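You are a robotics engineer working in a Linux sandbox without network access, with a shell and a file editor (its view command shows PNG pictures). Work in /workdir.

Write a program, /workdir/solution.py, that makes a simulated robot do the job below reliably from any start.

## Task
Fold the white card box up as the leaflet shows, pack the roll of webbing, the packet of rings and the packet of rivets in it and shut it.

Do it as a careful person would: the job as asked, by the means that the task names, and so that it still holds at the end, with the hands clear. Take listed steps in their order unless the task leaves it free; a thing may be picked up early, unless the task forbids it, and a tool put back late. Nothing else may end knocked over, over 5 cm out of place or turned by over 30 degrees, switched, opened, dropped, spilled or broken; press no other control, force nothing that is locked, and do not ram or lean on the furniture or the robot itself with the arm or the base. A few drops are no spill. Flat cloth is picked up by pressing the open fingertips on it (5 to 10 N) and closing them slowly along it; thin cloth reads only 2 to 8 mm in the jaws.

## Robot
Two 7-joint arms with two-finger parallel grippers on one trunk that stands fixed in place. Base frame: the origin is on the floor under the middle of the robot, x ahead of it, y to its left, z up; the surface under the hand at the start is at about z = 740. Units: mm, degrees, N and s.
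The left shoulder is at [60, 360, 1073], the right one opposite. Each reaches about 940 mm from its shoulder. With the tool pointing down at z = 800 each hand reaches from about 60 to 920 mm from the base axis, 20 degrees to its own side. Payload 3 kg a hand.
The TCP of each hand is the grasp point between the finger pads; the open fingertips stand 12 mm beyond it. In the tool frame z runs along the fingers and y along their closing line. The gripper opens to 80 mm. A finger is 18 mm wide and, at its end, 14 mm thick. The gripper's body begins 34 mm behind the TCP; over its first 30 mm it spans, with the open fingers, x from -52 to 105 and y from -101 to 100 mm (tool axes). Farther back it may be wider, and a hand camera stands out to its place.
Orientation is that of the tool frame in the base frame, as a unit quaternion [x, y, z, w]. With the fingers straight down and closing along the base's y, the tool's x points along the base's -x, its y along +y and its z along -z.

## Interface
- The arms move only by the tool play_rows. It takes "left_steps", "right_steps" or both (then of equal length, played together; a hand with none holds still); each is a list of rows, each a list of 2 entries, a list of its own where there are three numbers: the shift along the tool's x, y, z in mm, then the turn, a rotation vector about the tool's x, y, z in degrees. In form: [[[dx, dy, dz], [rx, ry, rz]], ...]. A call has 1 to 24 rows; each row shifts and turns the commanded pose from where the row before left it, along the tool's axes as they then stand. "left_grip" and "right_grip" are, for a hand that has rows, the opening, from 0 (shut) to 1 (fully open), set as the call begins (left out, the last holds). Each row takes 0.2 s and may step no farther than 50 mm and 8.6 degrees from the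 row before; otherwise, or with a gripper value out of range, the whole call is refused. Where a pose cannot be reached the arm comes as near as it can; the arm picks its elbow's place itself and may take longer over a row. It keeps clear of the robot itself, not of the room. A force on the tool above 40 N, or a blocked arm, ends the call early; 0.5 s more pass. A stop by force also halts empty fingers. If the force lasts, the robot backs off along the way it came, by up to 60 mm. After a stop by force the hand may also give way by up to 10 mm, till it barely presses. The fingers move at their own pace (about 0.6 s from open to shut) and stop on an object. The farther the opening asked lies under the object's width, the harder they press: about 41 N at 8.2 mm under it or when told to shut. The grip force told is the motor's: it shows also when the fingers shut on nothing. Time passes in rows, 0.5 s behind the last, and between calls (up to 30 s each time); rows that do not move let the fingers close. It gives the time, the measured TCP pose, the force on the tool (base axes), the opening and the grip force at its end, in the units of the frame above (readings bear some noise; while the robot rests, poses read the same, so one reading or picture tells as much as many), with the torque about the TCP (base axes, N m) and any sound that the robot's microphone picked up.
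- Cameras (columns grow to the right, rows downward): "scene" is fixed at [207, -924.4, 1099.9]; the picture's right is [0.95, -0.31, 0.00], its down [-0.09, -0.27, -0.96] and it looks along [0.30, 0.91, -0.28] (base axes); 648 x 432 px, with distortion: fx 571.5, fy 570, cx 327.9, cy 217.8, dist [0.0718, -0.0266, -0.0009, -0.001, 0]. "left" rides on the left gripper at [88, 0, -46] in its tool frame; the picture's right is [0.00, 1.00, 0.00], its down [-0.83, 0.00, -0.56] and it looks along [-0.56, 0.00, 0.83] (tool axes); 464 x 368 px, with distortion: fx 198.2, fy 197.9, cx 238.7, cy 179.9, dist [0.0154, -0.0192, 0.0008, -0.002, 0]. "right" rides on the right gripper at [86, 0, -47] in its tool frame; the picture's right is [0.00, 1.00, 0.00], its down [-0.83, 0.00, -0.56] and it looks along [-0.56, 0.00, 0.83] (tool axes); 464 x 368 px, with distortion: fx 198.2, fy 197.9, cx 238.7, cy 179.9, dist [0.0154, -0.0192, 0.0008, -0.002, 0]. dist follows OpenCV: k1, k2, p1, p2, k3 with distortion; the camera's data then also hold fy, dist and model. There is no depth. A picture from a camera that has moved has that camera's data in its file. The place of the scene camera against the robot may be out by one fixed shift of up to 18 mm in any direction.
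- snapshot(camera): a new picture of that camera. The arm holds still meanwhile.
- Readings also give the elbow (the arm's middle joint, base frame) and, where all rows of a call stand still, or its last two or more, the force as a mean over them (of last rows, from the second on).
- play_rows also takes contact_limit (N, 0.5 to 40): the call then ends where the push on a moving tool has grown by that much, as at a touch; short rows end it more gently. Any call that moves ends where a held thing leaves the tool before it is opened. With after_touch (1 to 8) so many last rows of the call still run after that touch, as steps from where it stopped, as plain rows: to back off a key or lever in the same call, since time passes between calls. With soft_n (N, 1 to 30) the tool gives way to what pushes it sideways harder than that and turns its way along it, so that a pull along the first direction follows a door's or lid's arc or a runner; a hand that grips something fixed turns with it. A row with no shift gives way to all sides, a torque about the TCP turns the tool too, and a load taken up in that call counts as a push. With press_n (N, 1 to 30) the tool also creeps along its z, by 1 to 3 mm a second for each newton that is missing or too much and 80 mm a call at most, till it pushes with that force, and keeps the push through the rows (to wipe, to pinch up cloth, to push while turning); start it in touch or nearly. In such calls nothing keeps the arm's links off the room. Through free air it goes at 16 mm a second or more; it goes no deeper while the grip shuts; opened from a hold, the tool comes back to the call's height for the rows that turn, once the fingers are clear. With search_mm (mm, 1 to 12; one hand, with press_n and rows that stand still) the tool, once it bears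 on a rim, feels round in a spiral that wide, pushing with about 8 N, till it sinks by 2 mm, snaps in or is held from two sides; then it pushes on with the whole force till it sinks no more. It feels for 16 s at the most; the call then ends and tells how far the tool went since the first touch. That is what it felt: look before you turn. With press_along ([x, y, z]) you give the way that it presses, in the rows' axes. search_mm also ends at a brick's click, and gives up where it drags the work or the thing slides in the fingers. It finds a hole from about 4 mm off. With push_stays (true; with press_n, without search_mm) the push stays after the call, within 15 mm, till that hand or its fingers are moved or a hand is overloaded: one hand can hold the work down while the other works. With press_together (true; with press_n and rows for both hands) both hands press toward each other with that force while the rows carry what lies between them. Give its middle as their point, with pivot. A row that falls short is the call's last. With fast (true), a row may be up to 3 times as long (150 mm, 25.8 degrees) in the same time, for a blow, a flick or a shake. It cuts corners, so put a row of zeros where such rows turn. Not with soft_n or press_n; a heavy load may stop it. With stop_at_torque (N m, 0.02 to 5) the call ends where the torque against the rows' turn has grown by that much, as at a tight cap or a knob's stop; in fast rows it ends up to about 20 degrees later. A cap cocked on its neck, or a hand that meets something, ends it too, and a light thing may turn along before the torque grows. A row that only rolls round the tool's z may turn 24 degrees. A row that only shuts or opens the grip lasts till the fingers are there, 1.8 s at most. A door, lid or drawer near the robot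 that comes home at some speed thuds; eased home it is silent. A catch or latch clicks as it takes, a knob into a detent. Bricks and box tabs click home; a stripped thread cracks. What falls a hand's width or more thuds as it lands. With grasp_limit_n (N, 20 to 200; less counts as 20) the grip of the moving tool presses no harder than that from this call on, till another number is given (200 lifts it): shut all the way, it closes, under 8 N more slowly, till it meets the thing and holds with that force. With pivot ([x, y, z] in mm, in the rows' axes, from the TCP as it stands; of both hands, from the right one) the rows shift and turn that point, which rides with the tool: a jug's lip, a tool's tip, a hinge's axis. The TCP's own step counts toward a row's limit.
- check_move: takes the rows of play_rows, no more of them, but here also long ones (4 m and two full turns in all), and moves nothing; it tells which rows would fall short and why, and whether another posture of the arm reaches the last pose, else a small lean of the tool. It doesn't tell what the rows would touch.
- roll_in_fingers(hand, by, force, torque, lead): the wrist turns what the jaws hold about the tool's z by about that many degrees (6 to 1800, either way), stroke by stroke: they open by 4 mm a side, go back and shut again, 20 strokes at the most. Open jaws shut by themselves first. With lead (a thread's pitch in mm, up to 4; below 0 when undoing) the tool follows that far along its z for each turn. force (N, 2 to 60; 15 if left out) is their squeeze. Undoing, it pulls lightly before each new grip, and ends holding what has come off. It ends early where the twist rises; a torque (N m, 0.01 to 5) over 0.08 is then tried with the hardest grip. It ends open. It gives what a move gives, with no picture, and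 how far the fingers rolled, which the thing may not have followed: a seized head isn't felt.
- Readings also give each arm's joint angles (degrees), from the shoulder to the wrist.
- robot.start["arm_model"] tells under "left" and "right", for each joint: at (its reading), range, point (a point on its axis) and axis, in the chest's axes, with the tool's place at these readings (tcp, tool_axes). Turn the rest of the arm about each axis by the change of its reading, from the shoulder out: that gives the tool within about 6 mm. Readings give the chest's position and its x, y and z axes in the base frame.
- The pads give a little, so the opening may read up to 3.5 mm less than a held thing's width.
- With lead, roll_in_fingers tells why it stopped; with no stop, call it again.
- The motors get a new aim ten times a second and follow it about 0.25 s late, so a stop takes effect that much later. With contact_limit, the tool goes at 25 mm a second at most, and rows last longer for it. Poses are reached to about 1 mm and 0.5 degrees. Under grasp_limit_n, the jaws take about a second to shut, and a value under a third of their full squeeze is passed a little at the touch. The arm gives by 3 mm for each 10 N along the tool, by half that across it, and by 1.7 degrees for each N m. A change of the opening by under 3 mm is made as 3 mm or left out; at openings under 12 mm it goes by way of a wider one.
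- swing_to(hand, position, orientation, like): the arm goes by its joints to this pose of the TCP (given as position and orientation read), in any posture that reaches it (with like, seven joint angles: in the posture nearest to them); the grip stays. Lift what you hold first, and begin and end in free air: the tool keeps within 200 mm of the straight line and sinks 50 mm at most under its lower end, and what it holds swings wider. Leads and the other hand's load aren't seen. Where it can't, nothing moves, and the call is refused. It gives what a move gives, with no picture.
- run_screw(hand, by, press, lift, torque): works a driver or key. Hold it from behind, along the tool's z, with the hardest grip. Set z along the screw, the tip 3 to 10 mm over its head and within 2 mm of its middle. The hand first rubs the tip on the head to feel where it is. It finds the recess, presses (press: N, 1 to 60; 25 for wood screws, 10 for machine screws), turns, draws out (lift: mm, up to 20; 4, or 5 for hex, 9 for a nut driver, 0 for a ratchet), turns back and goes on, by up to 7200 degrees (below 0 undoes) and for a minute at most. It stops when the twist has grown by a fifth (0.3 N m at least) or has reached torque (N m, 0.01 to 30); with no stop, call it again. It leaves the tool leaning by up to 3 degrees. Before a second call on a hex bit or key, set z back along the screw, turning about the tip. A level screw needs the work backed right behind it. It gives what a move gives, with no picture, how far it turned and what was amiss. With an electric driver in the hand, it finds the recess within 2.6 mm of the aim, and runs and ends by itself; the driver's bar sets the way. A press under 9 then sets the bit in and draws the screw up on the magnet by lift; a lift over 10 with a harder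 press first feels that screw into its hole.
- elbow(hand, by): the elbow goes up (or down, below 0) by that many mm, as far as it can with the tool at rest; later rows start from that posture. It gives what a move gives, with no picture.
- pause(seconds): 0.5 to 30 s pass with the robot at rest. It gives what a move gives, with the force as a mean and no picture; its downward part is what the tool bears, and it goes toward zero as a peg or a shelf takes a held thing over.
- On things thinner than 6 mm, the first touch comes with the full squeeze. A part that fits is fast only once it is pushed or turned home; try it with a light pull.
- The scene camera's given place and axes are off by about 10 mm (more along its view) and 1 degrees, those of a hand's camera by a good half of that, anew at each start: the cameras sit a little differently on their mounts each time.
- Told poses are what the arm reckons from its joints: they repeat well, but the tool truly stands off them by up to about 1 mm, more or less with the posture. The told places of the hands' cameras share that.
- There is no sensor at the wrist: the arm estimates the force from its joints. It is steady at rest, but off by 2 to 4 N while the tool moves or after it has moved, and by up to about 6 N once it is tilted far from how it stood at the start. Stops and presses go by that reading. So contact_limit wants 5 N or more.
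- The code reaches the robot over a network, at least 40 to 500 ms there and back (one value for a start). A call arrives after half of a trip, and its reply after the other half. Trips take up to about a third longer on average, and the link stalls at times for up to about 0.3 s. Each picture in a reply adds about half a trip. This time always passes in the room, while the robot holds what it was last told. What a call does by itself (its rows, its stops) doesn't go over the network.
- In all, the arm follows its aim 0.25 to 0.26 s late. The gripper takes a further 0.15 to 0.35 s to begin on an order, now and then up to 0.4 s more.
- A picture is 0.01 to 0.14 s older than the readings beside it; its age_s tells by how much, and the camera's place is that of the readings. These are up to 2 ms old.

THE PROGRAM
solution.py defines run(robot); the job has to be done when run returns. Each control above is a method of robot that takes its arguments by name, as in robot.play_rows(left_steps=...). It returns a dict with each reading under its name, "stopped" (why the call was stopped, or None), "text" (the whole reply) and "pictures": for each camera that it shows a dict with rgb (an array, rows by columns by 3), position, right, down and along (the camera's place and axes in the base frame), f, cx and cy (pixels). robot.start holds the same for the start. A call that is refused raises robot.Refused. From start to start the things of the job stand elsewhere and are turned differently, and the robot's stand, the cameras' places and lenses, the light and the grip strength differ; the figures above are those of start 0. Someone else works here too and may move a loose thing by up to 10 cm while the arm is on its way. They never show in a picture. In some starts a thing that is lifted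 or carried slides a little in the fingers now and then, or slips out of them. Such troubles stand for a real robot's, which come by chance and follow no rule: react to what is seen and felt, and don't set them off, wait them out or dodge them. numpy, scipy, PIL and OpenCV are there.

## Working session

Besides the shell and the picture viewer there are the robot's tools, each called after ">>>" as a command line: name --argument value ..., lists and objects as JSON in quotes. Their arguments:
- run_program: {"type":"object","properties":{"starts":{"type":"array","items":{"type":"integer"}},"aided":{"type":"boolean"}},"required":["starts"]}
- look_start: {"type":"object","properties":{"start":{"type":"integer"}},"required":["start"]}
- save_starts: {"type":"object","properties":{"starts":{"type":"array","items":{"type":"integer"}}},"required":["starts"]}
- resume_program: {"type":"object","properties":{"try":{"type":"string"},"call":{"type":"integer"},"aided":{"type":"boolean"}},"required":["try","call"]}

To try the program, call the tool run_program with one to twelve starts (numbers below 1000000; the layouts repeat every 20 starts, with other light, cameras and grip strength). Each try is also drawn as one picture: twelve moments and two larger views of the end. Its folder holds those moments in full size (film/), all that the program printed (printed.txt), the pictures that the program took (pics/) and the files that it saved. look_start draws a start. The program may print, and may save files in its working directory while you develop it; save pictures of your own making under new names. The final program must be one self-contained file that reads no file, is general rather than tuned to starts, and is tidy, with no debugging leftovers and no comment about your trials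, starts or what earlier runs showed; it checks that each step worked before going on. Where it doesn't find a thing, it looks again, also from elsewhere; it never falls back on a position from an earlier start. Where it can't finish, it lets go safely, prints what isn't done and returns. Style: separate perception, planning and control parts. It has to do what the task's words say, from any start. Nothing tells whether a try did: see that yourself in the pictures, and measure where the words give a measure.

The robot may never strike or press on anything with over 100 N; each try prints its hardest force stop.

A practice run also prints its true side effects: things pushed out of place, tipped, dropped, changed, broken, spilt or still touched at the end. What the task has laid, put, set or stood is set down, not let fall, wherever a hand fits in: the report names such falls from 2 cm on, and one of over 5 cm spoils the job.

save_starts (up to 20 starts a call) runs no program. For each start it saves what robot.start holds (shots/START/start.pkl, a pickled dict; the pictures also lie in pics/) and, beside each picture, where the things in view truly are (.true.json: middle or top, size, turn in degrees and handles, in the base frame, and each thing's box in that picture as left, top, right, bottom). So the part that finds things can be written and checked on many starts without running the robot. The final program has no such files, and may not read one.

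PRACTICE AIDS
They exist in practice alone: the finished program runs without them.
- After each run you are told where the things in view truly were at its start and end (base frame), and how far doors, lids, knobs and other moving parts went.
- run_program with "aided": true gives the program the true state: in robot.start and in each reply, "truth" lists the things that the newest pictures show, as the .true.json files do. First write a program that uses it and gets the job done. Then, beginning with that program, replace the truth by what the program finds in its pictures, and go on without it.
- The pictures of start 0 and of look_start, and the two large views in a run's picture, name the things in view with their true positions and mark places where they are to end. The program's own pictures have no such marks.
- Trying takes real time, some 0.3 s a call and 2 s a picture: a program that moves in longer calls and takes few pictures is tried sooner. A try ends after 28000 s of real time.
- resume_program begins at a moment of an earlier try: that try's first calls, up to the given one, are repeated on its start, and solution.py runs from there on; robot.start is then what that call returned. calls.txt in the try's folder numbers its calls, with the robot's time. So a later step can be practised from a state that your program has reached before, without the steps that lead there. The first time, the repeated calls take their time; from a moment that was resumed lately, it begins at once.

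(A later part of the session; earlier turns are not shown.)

```bash
cd /workdir && wc -l src/*.py && cat src/a_base.py src/b_model.py
```

```text
  142 src/a_base.py
  128 src/b_model.py
  379 src/c_percept.py
  438 src/d_plan.py
  203 src/e_control.py
  526 src/f_job.py
   34 src/g_run.py
 1850 total
"""Fold a card mailer box, pack three things in it and shut it.

Everything is reckoned in the work frame: the base frame with z counted from the table, mirrored
when needed so that the lid lies on the side of the hand called LEFT.  A hand's pose is the vector
[x, y, z, turn, lean_x, lean_y]: the TCP, the bearing of the tool's x (the camera's side) and the
lean of the hand's back.  Units are mm, degrees and N.
"""
import re
from dataclasses import dataclass, field, replace

import cv2
import numpy as np
from scipy import ndimage
from scipy.optimize import least_squares
from scipy.spatial.transform import Rotation

# ======================================================================================
# Geometry
# ======================================================================================

LEFT, RIGHT = "left", "right"
HANDS = (LEFT, RIGHT)
TABLE_Z = 740.0
TIP = np.array([0.0, 0.0, 12.0])
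FINGER_WIDTH, FINGER_THICKNESS, WIDE_OPEN = 18.0, 14.0, 80.0
SHOULDER = {LEFT: np.array([60.0, 360.0]), RIGHT: np.array([60.0, -360.0])}
LEAST_TURN = {LEFT: -80.0, RIGHT: 80.0}


def sin(degrees):
    return np.sin(np.radians(degrees))


def cos(degrees):
    return np.cos(np.radians(degrees))


def heading(degrees):
    return np.array([cos(degrees), sin(degrees)])


def bearing(vector):
    return np.degrees(np.arctan2(vector[1], vector[0]))


def unit(vector):
    return np.asarray(vector, float) / np.linalg.norm(vector)


def wrap(degrees, period=360.0):
    return (degrees + period / 2) % period - period / 2


def rotation(vector):
    return Rotation.from_rotvec(np.radians(vector)).as_matrix()


def attitude(pose):
    """The tool's axes, as columns, at a pose."""
    turn, lean_x, lean_y = pose[3:]
    return rotation([-lean_y, lean_x, 0]) @ rotation([0, 0, turn - 180]) @ np.diag([-1.0, 1, -1])


def tool_point(pose, point=TIP):
    return pose[:3] + attitude(pose) @ point


def shifted(pose, shift):
    return pose + np.r_[shift, 0, 0, 0]


def at_height(pose, z):
    return np.r_[pose[:2], z, pose[3:]]


def densify(ways, mm, degrees):
    """Cut ways of equal length, each beginning where its hand stands, into short steps that keep pace."""
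    moments = np.swapaxes(ways, 0, 1)
    poses = []
    for start, step in zip(moments, np.diff(moments, axis=0)):
        size = max(np.linalg.norm(step[:, :3], axis=1).max() / mm, 1.05 * np.linalg.norm(step[:, 3:], axis=1).max() / degrees)
        count = max(1, int(np.ceil(size - 1e-6)))
        poses += [start + step * k / count for k in range(1, count + 1)]
    return np.swapaxes(poses, 0, 1)


def other(hand):
    return LEFT if hand == RIGHT else RIGHT


def turn_for(hand, direction):
    """The wrist turn that gives this bearing within the hand's range."""
    return LEAST_TURN[hand] + (direction - LEAST_TURN[hand]) % 360


@dataclass(frozen=True)
class Frame:
    """A place on or over the table and a turn about the vertical."""
    x: float = 0.0
    y: float = 0.0
    yaw: float = 0.0
    z: float = 0.0

    @property
    def origin(self):
        return np.array([self.x, self.y, self.z])

    @property
    def axes(self):
        return rotation([0, 0, self.yaw])

    def to_work(self, points):
        points = np.asarray(points, float)
        n = points.shape[-1]
        return points @ self.axes[:n, :n].T + self.origin[:n]

    def to_local(self, points):
        points = np.asarray(points, float)
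        n = points.shape[-1]
        return (points - self.origin[:n]) @ self.axes[:n, :n]

    def distance(self, frame):
        return np.linalg.norm(self.origin - frame.origin)

    def carry(self, inner):
        """A frame that is given within this one, in work coordinates."""
        x, y, z = self.to_work(inner.origin)
        return Frame(x, y, self.yaw + inner.yaw, z)

    def pose(self, place, turn, lean=(0, 0), point=TIP):
        """The hand's pose that puts a point of the tool at a place, all given in this frame."""
        pose = np.r_[0, 0, 0, turn + self.yaw, self.axes[:2, :2] @ np.asarray(lean, float)]
        pose[:3] = self.to_work(place) - attitude(pose) @ np.asarray(point, float)
        return pose


class Trouble(Exception):
    """A step did not go as planned; it may be tried again after a new look."""


class GiveUp(Exception):
    """The job cannot be finished."""


# ======================================================================================
# The box and the things to pack
# ======================================================================================
# The box's own frame has its origin under the middle of the base and y toward the lid; +x is the
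# side far from the robot.  A crease's angle is 0 while flat and 90 in the finished box.

CARD = 2.8
FAR, NEAR = 1, -1
WALL_DEPTH, RIM_DEPTH, INNER_DEPTH, LID_DEPTH, TUCK_DEPTH = 51.0, 7.0, 50.0, 163.0, 42.5
SIDE_HINGE, EAR_HINGE, WING_HINGE = 91.5, 83.2, 87.0
FRONT_HINGE, BACK_HINGE = -86.6, 86.6
RIM_HINGE = FRONT_HINGE - WALL_DEPTH
INNER_HINGE = RIM_HINGE - RIM_DEPTH
LID_HINGE = BACK_HINGE + WALL_DEPTH
FLAP_HINGE = LID_HINGE + LID_DEPTH
WALL_TOP = 54.0
SHUT = {"back wall": 88.0, "lid": 92.0, "flap": 88.0}


def part(sign, name):
    return ("far " if sign == FAR else "near ") + name


@dataclass(frozen=True)
class Panel:
    parent: str
    hinge: tuple
    axis: tuple
    outline: list


def cut_pattern():
    def whole(half):
        return half + [(-x, y) for x, y in reversed(half)]

    def strip(parent, hinge, end, root_width, end_width):
        return Panel(parent, (0, hinge), (np.sign(end - hinge), 0), whole([(root_width, hinge), (end_width, end)]))

    panels = {
        "base": strip("", FRONT_HINGE, BACK_HINGE, SIDE_HINGE, SIDE_HINGE),
        "front wall": strip("base", FRONT_HINGE, RIM_HINGE, 93, 93),
        "rim": strip("front wall", RIM_HINGE, INNER_HINGE, 90, 90),
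        "inner wall": strip("rim", INNER_HINGE, INNER_HINGE - INNER_DEPTH, 88.3, 85.8),
        "back wall": strip("base", BACK_HINGE, LID_HINGE, 92, 92),
        "lid": strip("back wall", LID_HINGE, FLAP_HINGE, WING_HINGE, WING_HINGE),
        "flap": strip("lid", FLAP_HINGE, FLAP_HINGE + TUCK_DEPTH, 81.5, 70.2),
    }
    for sign in (FAR, NEAR):
        side = part(sign, "side")
        for name, parent, hinge, axis, outline in (
            ("side", "base", (sign * SIDE_HINGE, 0), (0, -sign),
             [(SIDE_HINGE, -83.2), (142.6, -83.2), (142.6, 83.2), (SIDE_HINGE, 83.2)]),
            ("front ear", side, (0, -EAR_HINGE), (-1, 0),
             [(94, -144.3), (131, -144.3), (140.6, -124.6), (140.6, -83.2), (94, -83.2)]),
            ("back ear", side, (0, EAR_HINGE), (1, 0),
             [(94, 83.2), (140.6, 83.2), (140.6, 120.4), (131, 140.6), (94, 140.6)]),
            ("wing", "lid", (sign * WING_HINGE, 0), (0, -sign),
             [(87, 143.4), (104, 150), (118, 167.4), (129.6, 191.4), (129.6, 276.4), (87, 293.4)]),
            ("tab", "inner wall", (0, 0), (1, 0), [(33, -197.5), (67, -197.5), (67, -194.6), (33, -194.6)]),
        ):
            panels[part(sign, name)] = Panel(parent, hinge, axis, [(sign * x, y) for x, y in outline])
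    return panels


PANELS = cut_pattern()


@dataclass(frozen=True)
class Box:
    """Where the box lies and how far each crease is folded."""
    frame: Frame
    angles: dict = field(default_factory=dict)

    def angle(self, name):
        return self.angles.get(name, 0.0)

    def bent(self, angles):
        return Box(self.frame, {**self.angles, **angles})

    def placements(self):
        """For each panel the turn and shift that take flat-card points into the work frame."""
        placed = {"": (self.frame.axes, self.frame.origin)}
        for name, panel in PANELS.items():
            turn, shift = placed[panel.parent]
            if self.angle(name):
                fold = rotation(np.r_[panel.axis, 0] * self.angle(name))
                hinge = np.r_[panel.hinge, CARD / 2]
                turn, shift = turn @ fold, turn @ (hinge - fold @ hinge) + shift
            placed[name] = turn, shift
        return placed

    def slabs(self):
        """For each panel the corners of its two faces."""
        placed = self.placements()
        return {name: np.array([[(x, y, z) for x, y in panel.outline] for z in (0, CARD)]) @ placed[name][0].T
                + placed[name][1] for name, panel in PANELS.items()}


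@dataclass(frozen=True)
class Goods:
    """A thing to pack: its size, its colour against the table's wood and its berth in the box."""
    name: str
    length: float
    width: float
    height: float
    round: bool
    hue: tuple
    berth: Frame

    @property
    def radius(self):
        return np.linalg.norm(self.corners()[:, :2], axis=1).max()

    def corners(self):
        if self.round:
            ring = [(self.length / 2 * cos(a), self.width / 2 * sin(a)) for a in range(0, 360, 15)]
        else:
            ring = [(a * self.length / 2, b * self.width / 2) for a, b in ((1, 1), (-1, 1), (-1, -1), (1, -1))]
        return np.array([(x, y, z) for z in (0, self.height) for x, y in ring])


GOODS = (
    Goods("roll of webbing", 52, 52, 20, True, (0.65, 0.26), Frame(-40, -17)),
    Goods("packet of rings", 80, 46, 20, False, (-0.6, 0.0), Frame(0, 52)),
    Goods("packet of rivets", 62, 40, 20, False, (0.08, -0.83), Frame(38, -22)),
)
```

```bash
cd /workdir && cat src/c_percept.py
```

```text
# ======================================================================================
# Perception
# ======================================================================================

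USUAL_WOOD = np.array([0.23, -0.33, 4.7])
CARD_HUE = np.array([-0.2, 0.3])
SHADOW = -0.45


class View:
    """A hand camera's picture, freed of lens distortion, with the camera placed in the work frame.

    `mount` holds the camera's shift (mm) and turn (degrees) against its told place, in its own
    axes, and how far bright things bloom in its pictures (pixels).
    """

    def __init__(self, picture, hand_pose, gap, mirror, mount):
        flip = np.array([1.0, mirror, 1.0])
        self.told_place = (np.asarray(picture["position"]) - [0, 0, TABLE_Z]) * flip
        self.told_axes = np.array([picture[k] for k in ("right", "down", "along")]).T * flip[:, None]
        self.mount = mount
        self.focus = np.array([picture["f"], picture.get("fy", picture["f"])])
        self.centre = np.array([picture["cx"], picture["cy"]])
        lens = np.array([[self.focus[0], 0, self.centre[0]], [0, self.focus[1], self.centre[1]], [0, 0, 1]])
        self.shape = picture["rgb"].shape[:2]
        maps = cv2.initUndistortRectifyMap(lens, np.asarray(picture.get("dist", np.zeros(5)), float), None, lens,
                                           self.shape[::-1], cv2.CV_32FC1)
        self.rgb = cv2.remap(picture["rgb"].astype(np.float32), *maps, cv2.INTER_CUBIC).clip(0, 255)
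        inside = cv2.remap(np.ones(self.shape, np.uint8), *maps, cv2.INTER_NEAREST)
        inside = cv2.erode(inside, np.ones((7, 7), np.uint8), borderValue=0)
        self.usable = (inside > 0) & ~self._own_hand(hand_pose, gap)
        self._colours()

    def _own_hand(self, pose, gap):
        half = gap / 2
        pieces = [[(x, s * y, z) for x in (-10, 10) for y, z in ((half - 2, 13), (half + 15, 13), (half - 2, -34), (half + 29, -34))]
                  for s in (-1, 1)]
        pieces.append([(x, y, -34) for x in (-30, 33) for y in (-100, 100)])
        mask = np.zeros(self.shape, np.uint8)
        for piece in pieces:
            pixels = self.project(pose[:3] + np.array(piece) @ attitude(pose).T)
            cv2.fillConvexPoly(mask, cv2.convexHull(pixels.round().astype(np.int32)), 1)
        return cv2.dilate(mask, np.ones((31, 31), np.uint8)) > 0

    def _colours(self):
        """Hue and brightness against the table's wood, which takes out the camera's colour cast."""
        red, green, blue = np.log(cv2.GaussianBlur(self.rgb, (0, 0), 0.7) + 4).transpose(2, 0, 1)
        colour = np.dstack([red - green, blue - green, green])
        woody = self.usable & (abs(colour[..., 0] - 0.25) < 0.15) & (abs(colour[..., 1] + 0.38) < 0.17) & (green > 3.8)
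        colour -= np.median(colour[woody], axis=0) if woody.sum() > 1000 else USUAL_WOOD
        self.hue, self.light = colour[..., :2], colour[..., 2]
        toward_card = self.hue @ CARD_HUE / (CARD_HUE @ CARD_HUE)
        off_line = np.linalg.norm(self.hue - toward_card.clip(0, 1.3)[..., None] * CARD_HUE, axis=2)
        self.card = toward_card.clip(0, 1) * (off_line < 0.15) * (self.light > SHADOW)
        self.wood = (np.linalg.norm(self.hue / [0.09, 0.14], axis=2) < 1) & (self.light > -0.9)

    def mirror(self):
        self.told_place = self.told_place * [1, -1, 1]
        self.told_axes = self.told_axes * [[1], [-1], [1]]

    def camera(self, mount=None):
        mount = self.mount if mount is None else mount
        return self.told_place + self.told_axes @ mount[:3], self.told_axes @ rotation(mount[3:6])

    def project(self, points, mount=None):
        place, axes = self.camera(mount)
        local = (np.asarray(points, float) - place) @ axes
        return local[..., :2] / np.maximum(local[..., 2:], 5.0) * self.focus + self.centre

    def rays(self, pixels):
        return np.c_[(np.asarray(pixels, float) - self.centre) / self.focus, np.ones(len(pixels))] @ self.camera()[1].T

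    def on_plane(self, pixels, z):
        place, rays = self.camera()[0], self.rays(pixels)
        return place + rays * ((z - place[2]) / np.minimum(rays[:, 2], -0.05))[:, None]

    def cover(self, slabs):
        """Which pixels the given convex slabs hide."""
        mask = np.zeros(self.shape, np.uint8)
        for corners in slabs:
            pixels = self.project(corners.reshape(-1, 3)).clip(-2e4, 2e4)
            cv2.fillConvexPoly(mask, cv2.convexHull((pixels * 16).round().astype(np.int32)), 1, shift=4)
        return mask


def sample(image, pixels, order=1):
    return ndimage.map_coordinates(image, [pixels[..., 1], pixels[..., 0]], order=order,
                                   output=np.float32 if order else None)


def edge_points(outline, spacing=5.0):
    """Points along the edges of a panel's two faces, and the edges' directions there."""
    points, tangents = [], []
    corners = np.array(outline, float)
    for a, b in zip(corners, np.roll(corners, -1, axis=0)):
        length = np.linalg.norm(b - a)
        for along in np.arange(3.0, length - 2.0, spacing):
            for z in (0.0, CARD):
                points.append([*(a + (b - a) * along / length), z])
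                tangents.append([*(b - a) / length, 0.0])
    return np.array(points), np.array(tangents)


EDGES = {name: edge_points(panel.outline) for name, panel in PANELS.items()}
EDGE_PANEL = np.concatenate([[name] * len(points) for name, (points, _) in EDGES.items()])


def bounding_planes(name):
    """The outward normals and offsets of a flat panel's surfaces, and which are white: cut edges are brown."""
    corners = np.array(PANELS[name].outline, float)
    middles = (corners + np.roll(corners, -1, axis=0)) / 2
    normals = np.array([unit(side[::-1] * [1, -1]) for side in middles - corners])
    normals *= np.sign(((middles - corners.mean(axis=0)) * normals).sum(axis=1))[:, None]
    creased = [any(cv2.pointPolygonTest(np.float32(panel.outline), tuple(middle), True) > -0.3
                   for neighbour, panel in PANELS.items() if neighbour != name and "tab" not in neighbour) for middle in middles]
    return (np.vstack([np.c_[normals, np.zeros(len(normals))], [0, 0, -1], [0, 0, 1]]),
            np.r_[(middles * normals).sum(axis=1), 0, CARD], np.array(creased + [True, True]))


PLANES = {name: bounding_planes(name) for name in PANELS}


def shows_white(view, box, pixels):
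    """Whether the rays through these pixels meet a white surface of the box first."""
    place, rays, placed = view.camera()[0], view.rays(pixels), box.placements()
    nearest, white = np.full(len(rays), np.inf), np.zeros(len(rays), bool)
    for name, (normals, offsets, colours) in PLANES.items():
        turn, shift = placed[name]
        normals = normals @ turn.T
        slope = normals @ rays.T + 1e-12
        reach = (offsets + normals @ (shift - place))[:, None] / slope
        entries = np.where(slope < 0, reach, -np.inf)
        entry = entries.max(axis=0)
        hit = (entry < np.where(slope > 0, reach, np.inf).min(axis=0)) & (entry < nearest)
        nearest[hit], white[hit] = entry[hit], colours[entries[:, hit].argmax(axis=0)]
    return white


def placed_edges(box):
    placed = box.placements()
    points = np.vstack([EDGES[name][0] @ placed[name][0].T + placed[name][1] for name in PANELS])
    tangents = np.vstack([EDGES[name][1] @ placed[name][0].T for name in PANELS])
    return points, tangents


@dataclass
class Matches:
    """Points of the box's outline in a view, and where the picture has that outline."""
    view: View
    index: np.ndarray
    normals: np.ndarray
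    found: np.ndarray
    expected: int

    def errors(self, points, mount):
        return ((self.view.project(points[self.index], mount) - self.found) * self.normals).sum(axis=1) + mount[6]


def match_outline(view, box, reach, panels=PANELS):
    """Look, within `reach` pixels, for the places where the white of these panels should end."""
    index = np.flatnonzero(np.isin(EDGE_PANEL, list(panels)))
    points, tangents = (values[index] for values in placed_edges(box))
    pixels = view.project(points)
    along = view.project(points + tangents) - pixels
    size = np.linalg.norm(along, axis=1)
    normals = along[:, ::-1] * [1, -1] / np.maximum(size, 1e-6)[:, None]
    white = np.array([shows_white(view, box, pixels + distance * normals) for distance in (-2.2, -1.2, -0.3, 0.3, 1.2, 2.2)])
    backward = white[3]
    normals[backward] *= -1
    white[:, backward] = white[::-1, backward]
    keep = white[:3].all(axis=0) & ~white[3:5].any(axis=0) & (size > 0.15)
    for distance in (-reach, reach):
        keep &= sample(view.usable, pixels + distance * normals, 0)
    index, pixels, normals = index[keep], pixels[keep], normals[keep]

    steps = np.arange(-reach - 1.0, reach + 1.01, 0.5)
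    profile = sample(view.rgb[..., 2], pixels[:, None] + steps[:, None] * normals[:, None])
    drop = profile[:, :-3] - profile[:, 3:]
    best = drop[:, 1:-1].argmax(axis=1) + 1
    rows = np.arange(len(index))
    before, peak, after = (drop[rows, best + k] for k in (-1, 0, 1))
    offset = steps[best] + 0.75 + 0.25 * (after - before) / np.maximum(2 * peak - before - after, 1e-3)
    good = (peak > 0.14 * profile[rows, best]) & (peak >= before) & (peak >= after)
    good &= sample(view.card, pixels + (offset - 2.5)[:, None] * normals) > 0.4
    found = pixels + offset[:, None] * normals
    lit = sample(view.light, pixels - 2.5 * normals) > SHADOW
    return Matches(view, index[good], normals[good], found[good], int((lit | good).sum()))


def fit_box(views, box, creases=(), panels=PANELS, mounts=(), reaches=(6, 3, 2)):
    """Fit the box's place, the named creases and the given camera mounts to its outline.

    The mounts are changed in place.  Gives the box and the share of its outline that agrees.
    """
    def unpack(values):
        fitted = Box(Frame(*values[:3]), {**box.angles, **dict(zip(creases, values[3:]))})
        return fitted, {id(m): v for m, v in zip(mounts, values[3 + len(creases):].reshape(-1, 7))}

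    def errors(values):
        fitted, trial = unpack(values)
        points = placed_edges(fitted)[0]
        return np.concatenate([m.errors(points, trial.get(id(m.view.mount), m.view.mount)) for m in matches])

    values = np.r_[box.frame.x, box.frame.y, box.frame.yaw, [box.angle(c) for c in creases], np.ravel(mounts)]
    prior = np.r_[values[:3 + len(creases)], np.zeros(7 * len(mounts))]
    spread = np.r_[20, 20, 10, [10] * len(creases), [6, 6, 6, 0.6, 0.6, 0.6, 0.3] * len(mounts)]
    for reach in reaches:
        matches = [match_outline(view, unpack(values)[0], reach, panels) for view in views]
        if sum(len(m.index) for m in matches) < 20:
            return box, 0.0

        def cost(trial, scale=reach / 4):
            error = errors(trial)
            return np.r_[np.sign(error) * scale * np.sqrt(np.log1p((error / scale) ** 2)), (trial - prior) / spread]

        values = least_squares(cost, values, x_scale=spread, max_nfev=12).x
        for mount in mounts:
            mount[:] = unpack(values)[1][id(mount)]
    return unpack(values)[0], float((abs(errors(values)) < 1.0).sum() / sum(m.expected for m in matches))


class TableMap:
    """The table from above in square cells: where card, bare wood and other things were seen."""
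    CELL = 4.0
    LOW, HIGH = np.array([60.0, -800.0]), np.array([1160.0, 800.0])

    def __init__(self, views):
        xs, ys = (np.arange(a, b, self.CELL) for a, b in zip(self.LOW, self.HIGH))
        self.points = np.stack(np.meshgrid(xs, ys, [0.0], indexing="ij"), axis=-1)[:, :, 0]
        seen, card = np.zeros((2, len(xs), len(ys)), np.float32)
        self.wood = np.zeros(seen.shape, bool)
        for view in views:
            pixels = view.project(self.points)
            usable = sample(view.usable, pixels, 0)
            seen += usable
            card += usable * sample(view.card, pixels)
            self.wood |= usable & sample(view.wood, pixels, 0)
        self.seen = seen > 0
        self.card = card / np.maximum(seen, 1)

    def cells(self, points):
        """Columns and rows, as OpenCV counts them, of points on the table."""
        return ((np.asarray(points)[..., :2] - self.LOW) / self.CELL)[..., ::-1]

    def footprint(self, bodies):
        mask = np.zeros(self.wood.shape, np.uint8)
        for corners in bodies:
            cells = self.cells(np.reshape(corners, (-1, np.shape(corners)[-1])))
            cv2.fillConvexPoly(mask, cv2.convexHull((cells * 16).round().astype(np.int32)), 1, shift=4)
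        return mask > 0


def find_box(views, angles=None, yaws=range(0, 360, 4)):
    """Search the whole table for the box; its place is then good to about a centimetre."""
    table = TableMap(views)
    half = 90
    evidence = np.pad((table.card - 0.5) * table.seen, half).astype(np.float32)
    best = (-np.inf, None)
    for yaw in yaws:
        shape = np.zeros((2 * half + 1, 2 * half + 1), np.uint8)
        for corners in Box(Frame(0, 0, yaw), angles or {}).slabs().values():
            cells = corners.reshape(-1, 3)[:, 1::-1] / table.CELL + half
            cv2.fillConvexPoly(shape, cv2.convexHull(cells.round().astype(np.int32)), 1)
        rim = cv2.dilate(shape, np.ones((9, 9), np.uint8)) - shape
        score = cv2.matchTemplate(evidence, (shape / shape.sum() - rim / rim.sum()).astype(np.float32), cv2.TM_CCORR)
        cell = np.unravel_index(score.argmax(), score.shape)
        best = max(best, (score[cell], Frame(*table.points[cell][:2], wrap(yaw))), key=lambda pair: pair[0])
    return Box(best[1], angles or {}) if best[0] > 0.5 else None


def family(names):
    """The named panels and all that hang on them."""
    found = list(names)
    for name, panel in PANELS.items():
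        if panel.parent in found and name not in found:
            found.append(name)
    return found


def best_guess(view, box, guesses):
    """The box with that set of crease angles which best explains both the white area and the cut edges."""
    evidence = (view.card - 0.5) * view.usable

    def score(bent):
        edges = match_outline(view, bent, 2, family(guesses[0]))
        return (evidence * view.cover(bent.slabs().values())).sum() + 3 * len(edges.index) - edges.expected

    return max((box.bent(guess) for guess in guesses), key=score)


def track_box(view, box, unknowns):
    """The box, followed from where it was last known, or None.  Each unknown lists guesses at some creases' angles."""
    changed = list({name: None for guesses in unknowns for name in guesses[0]})
    steady = [name for name in PANELS if name not in family(changed)]
    fitted, agreed = fit_box([view], box, panels=steady, reaches=(10, 5, 3))
    if agreed < 0.5:
        found = find_box([view], box.angles, box.frame.yaw + np.arange(-48, 49, 4))
        if found:
            fitted, agreed = fit_box([view], found, panels=steady, reaches=(14, 8, 5, 3))
    if agreed < 0.5:
        return None
    for guesses in unknowns:
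        fitted = best_guess(view, fitted, guesses)
    return fit_box([view], fitted, creases=changed, reaches=(4, 2))[0]


def fit_shut(view, box):
    """The box as it lies, if the view shows it with its lid down; shutting may have pushed it forward."""
    shut = box.bent(SHUT)
    fitted, agreed = max((fit_box([view], replace(shut, frame=shut.frame.carry(Frame(0, shift))), reaches=(4, 2))
                          for shift in range(-20, 6, 5)), key=lambda fit: fit[1])
    note('fit_shut', agreed)
    return fitted if agreed > 0.6 else None


@dataclass(frozen=True)
class Sighting:
    """One of the goods as it lies: `goods` has the size it shows that way up."""
    goods: Goods
    frame: Frame
    misfit: float

    def corners(self):
        return self.frame.to_work(self.goods.corners())


def ways_up(goods):
    on_edge = replace(goods, width=goods.height, height=goods.width, round=False)
    return (goods, on_edge) if goods.round else (goods, on_edge, replace(on_edge, length=goods.width, height=goods.length))


def coloured_patches(view, goods):
    """Whole patches of the thing's colour: with the white label on them, and with what glare has washed out."""
    hue = np.array(goods.hue)
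    strength = view.hue @ hue / (hue @ hue)
    off_hue = np.linalg.norm(view.hue - strength[..., None] * hue, axis=2)
    greenish = hue[0] < 0
    lit = view.light > (-1.0 if greenish else -1.8)
    colour = lit & (strength > (0.55 if greenish else 0.3)) & (off_hue < 0.3)
    across = CARD_HUE[::-1] * [1, -1]
    masks = [colour, colour | (lit & (view.hue @ across / (hue @ across) > 0.15))]
    if not goods.round:
        _, labels, stats, _ = cv2.connectedComponentsWithStats((view.card > 0.45).astype(np.uint8), connectivity=4)
        label_size = 1.4 * goods.length * view.focus[0] / (view.camera()[0][2] - goods.height)
        masks[0] = colour | (stats[:, 2:4].max(axis=1) < label_size)[labels]
    border = cv2.dilate((~view.usable).astype(np.uint8), np.ones((3, 3), np.uint8)) > 0
    for mask in masks:
        mask = cv2.morphologyEx((mask & view.usable).astype(np.uint8), cv2.MORPH_CLOSE, np.ones((5, 5), np.uint8))
        _, labels, stats, _ = cv2.connectedComponentsWithStats(mask)
        for label in np.flatnonzero((stats[:, 4] > 60) & (stats[:, 4] < 25000)):
            patch = labels == label
            if (patch & border).sum() <= 3 and colour[patch].mean() > 0.06:
                yield patch


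def find_goods(view, goods, floor=0.0):
    """The patch of the thing's colour that has its shape, or None."""
    directions = np.array([(cos(a), sin(a)) for a in range(0, 360, 10)])
    best = None
    for patch in coloured_patches(view, goods):
        hull = cv2.convexHull(np.argwhere(patch)[:, ::-1].astype(np.float32))[:, 0]
        outline = view.on_plane(hull, floor + goods.height)[:, :2]
        if not 0.6 * goods.length < np.linalg.norm(np.ptp(outline, axis=0)) < 3 * goods.length:
            continue
        reach = (hull @ directions.T).max(axis=0)
        scale = np.linalg.norm(view.camera()[0] - np.r_[outline.mean(axis=0), floor]) / view.focus[0]
        for rank, shape in enumerate(ways_up(goods)):
            def errors(values):
                corners = Frame(*values[:3]).to_work(shape.corners()) + [0, 0, floor]
                return np.r_[(view.project(corners) @ directions.T).max(axis=0) + values[3] - reach, values[3]]

            for yaw in (0,) if shape.round else (0, 60, 120):
                fit = least_squares(errors, [*outline.mean(axis=0), yaw, 0], loss="soft_l1", max_nfev=20)
                misfit = np.sqrt(np.mean(fit.fun ** 2)) * scale + (0.8 if rank else 0.0)
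                if misfit < 1.5 + scale and (best is None or misfit < best.misfit):
                    best = Sighting(shape, Frame(*fit.x[:3]), misfit)
    return best
```

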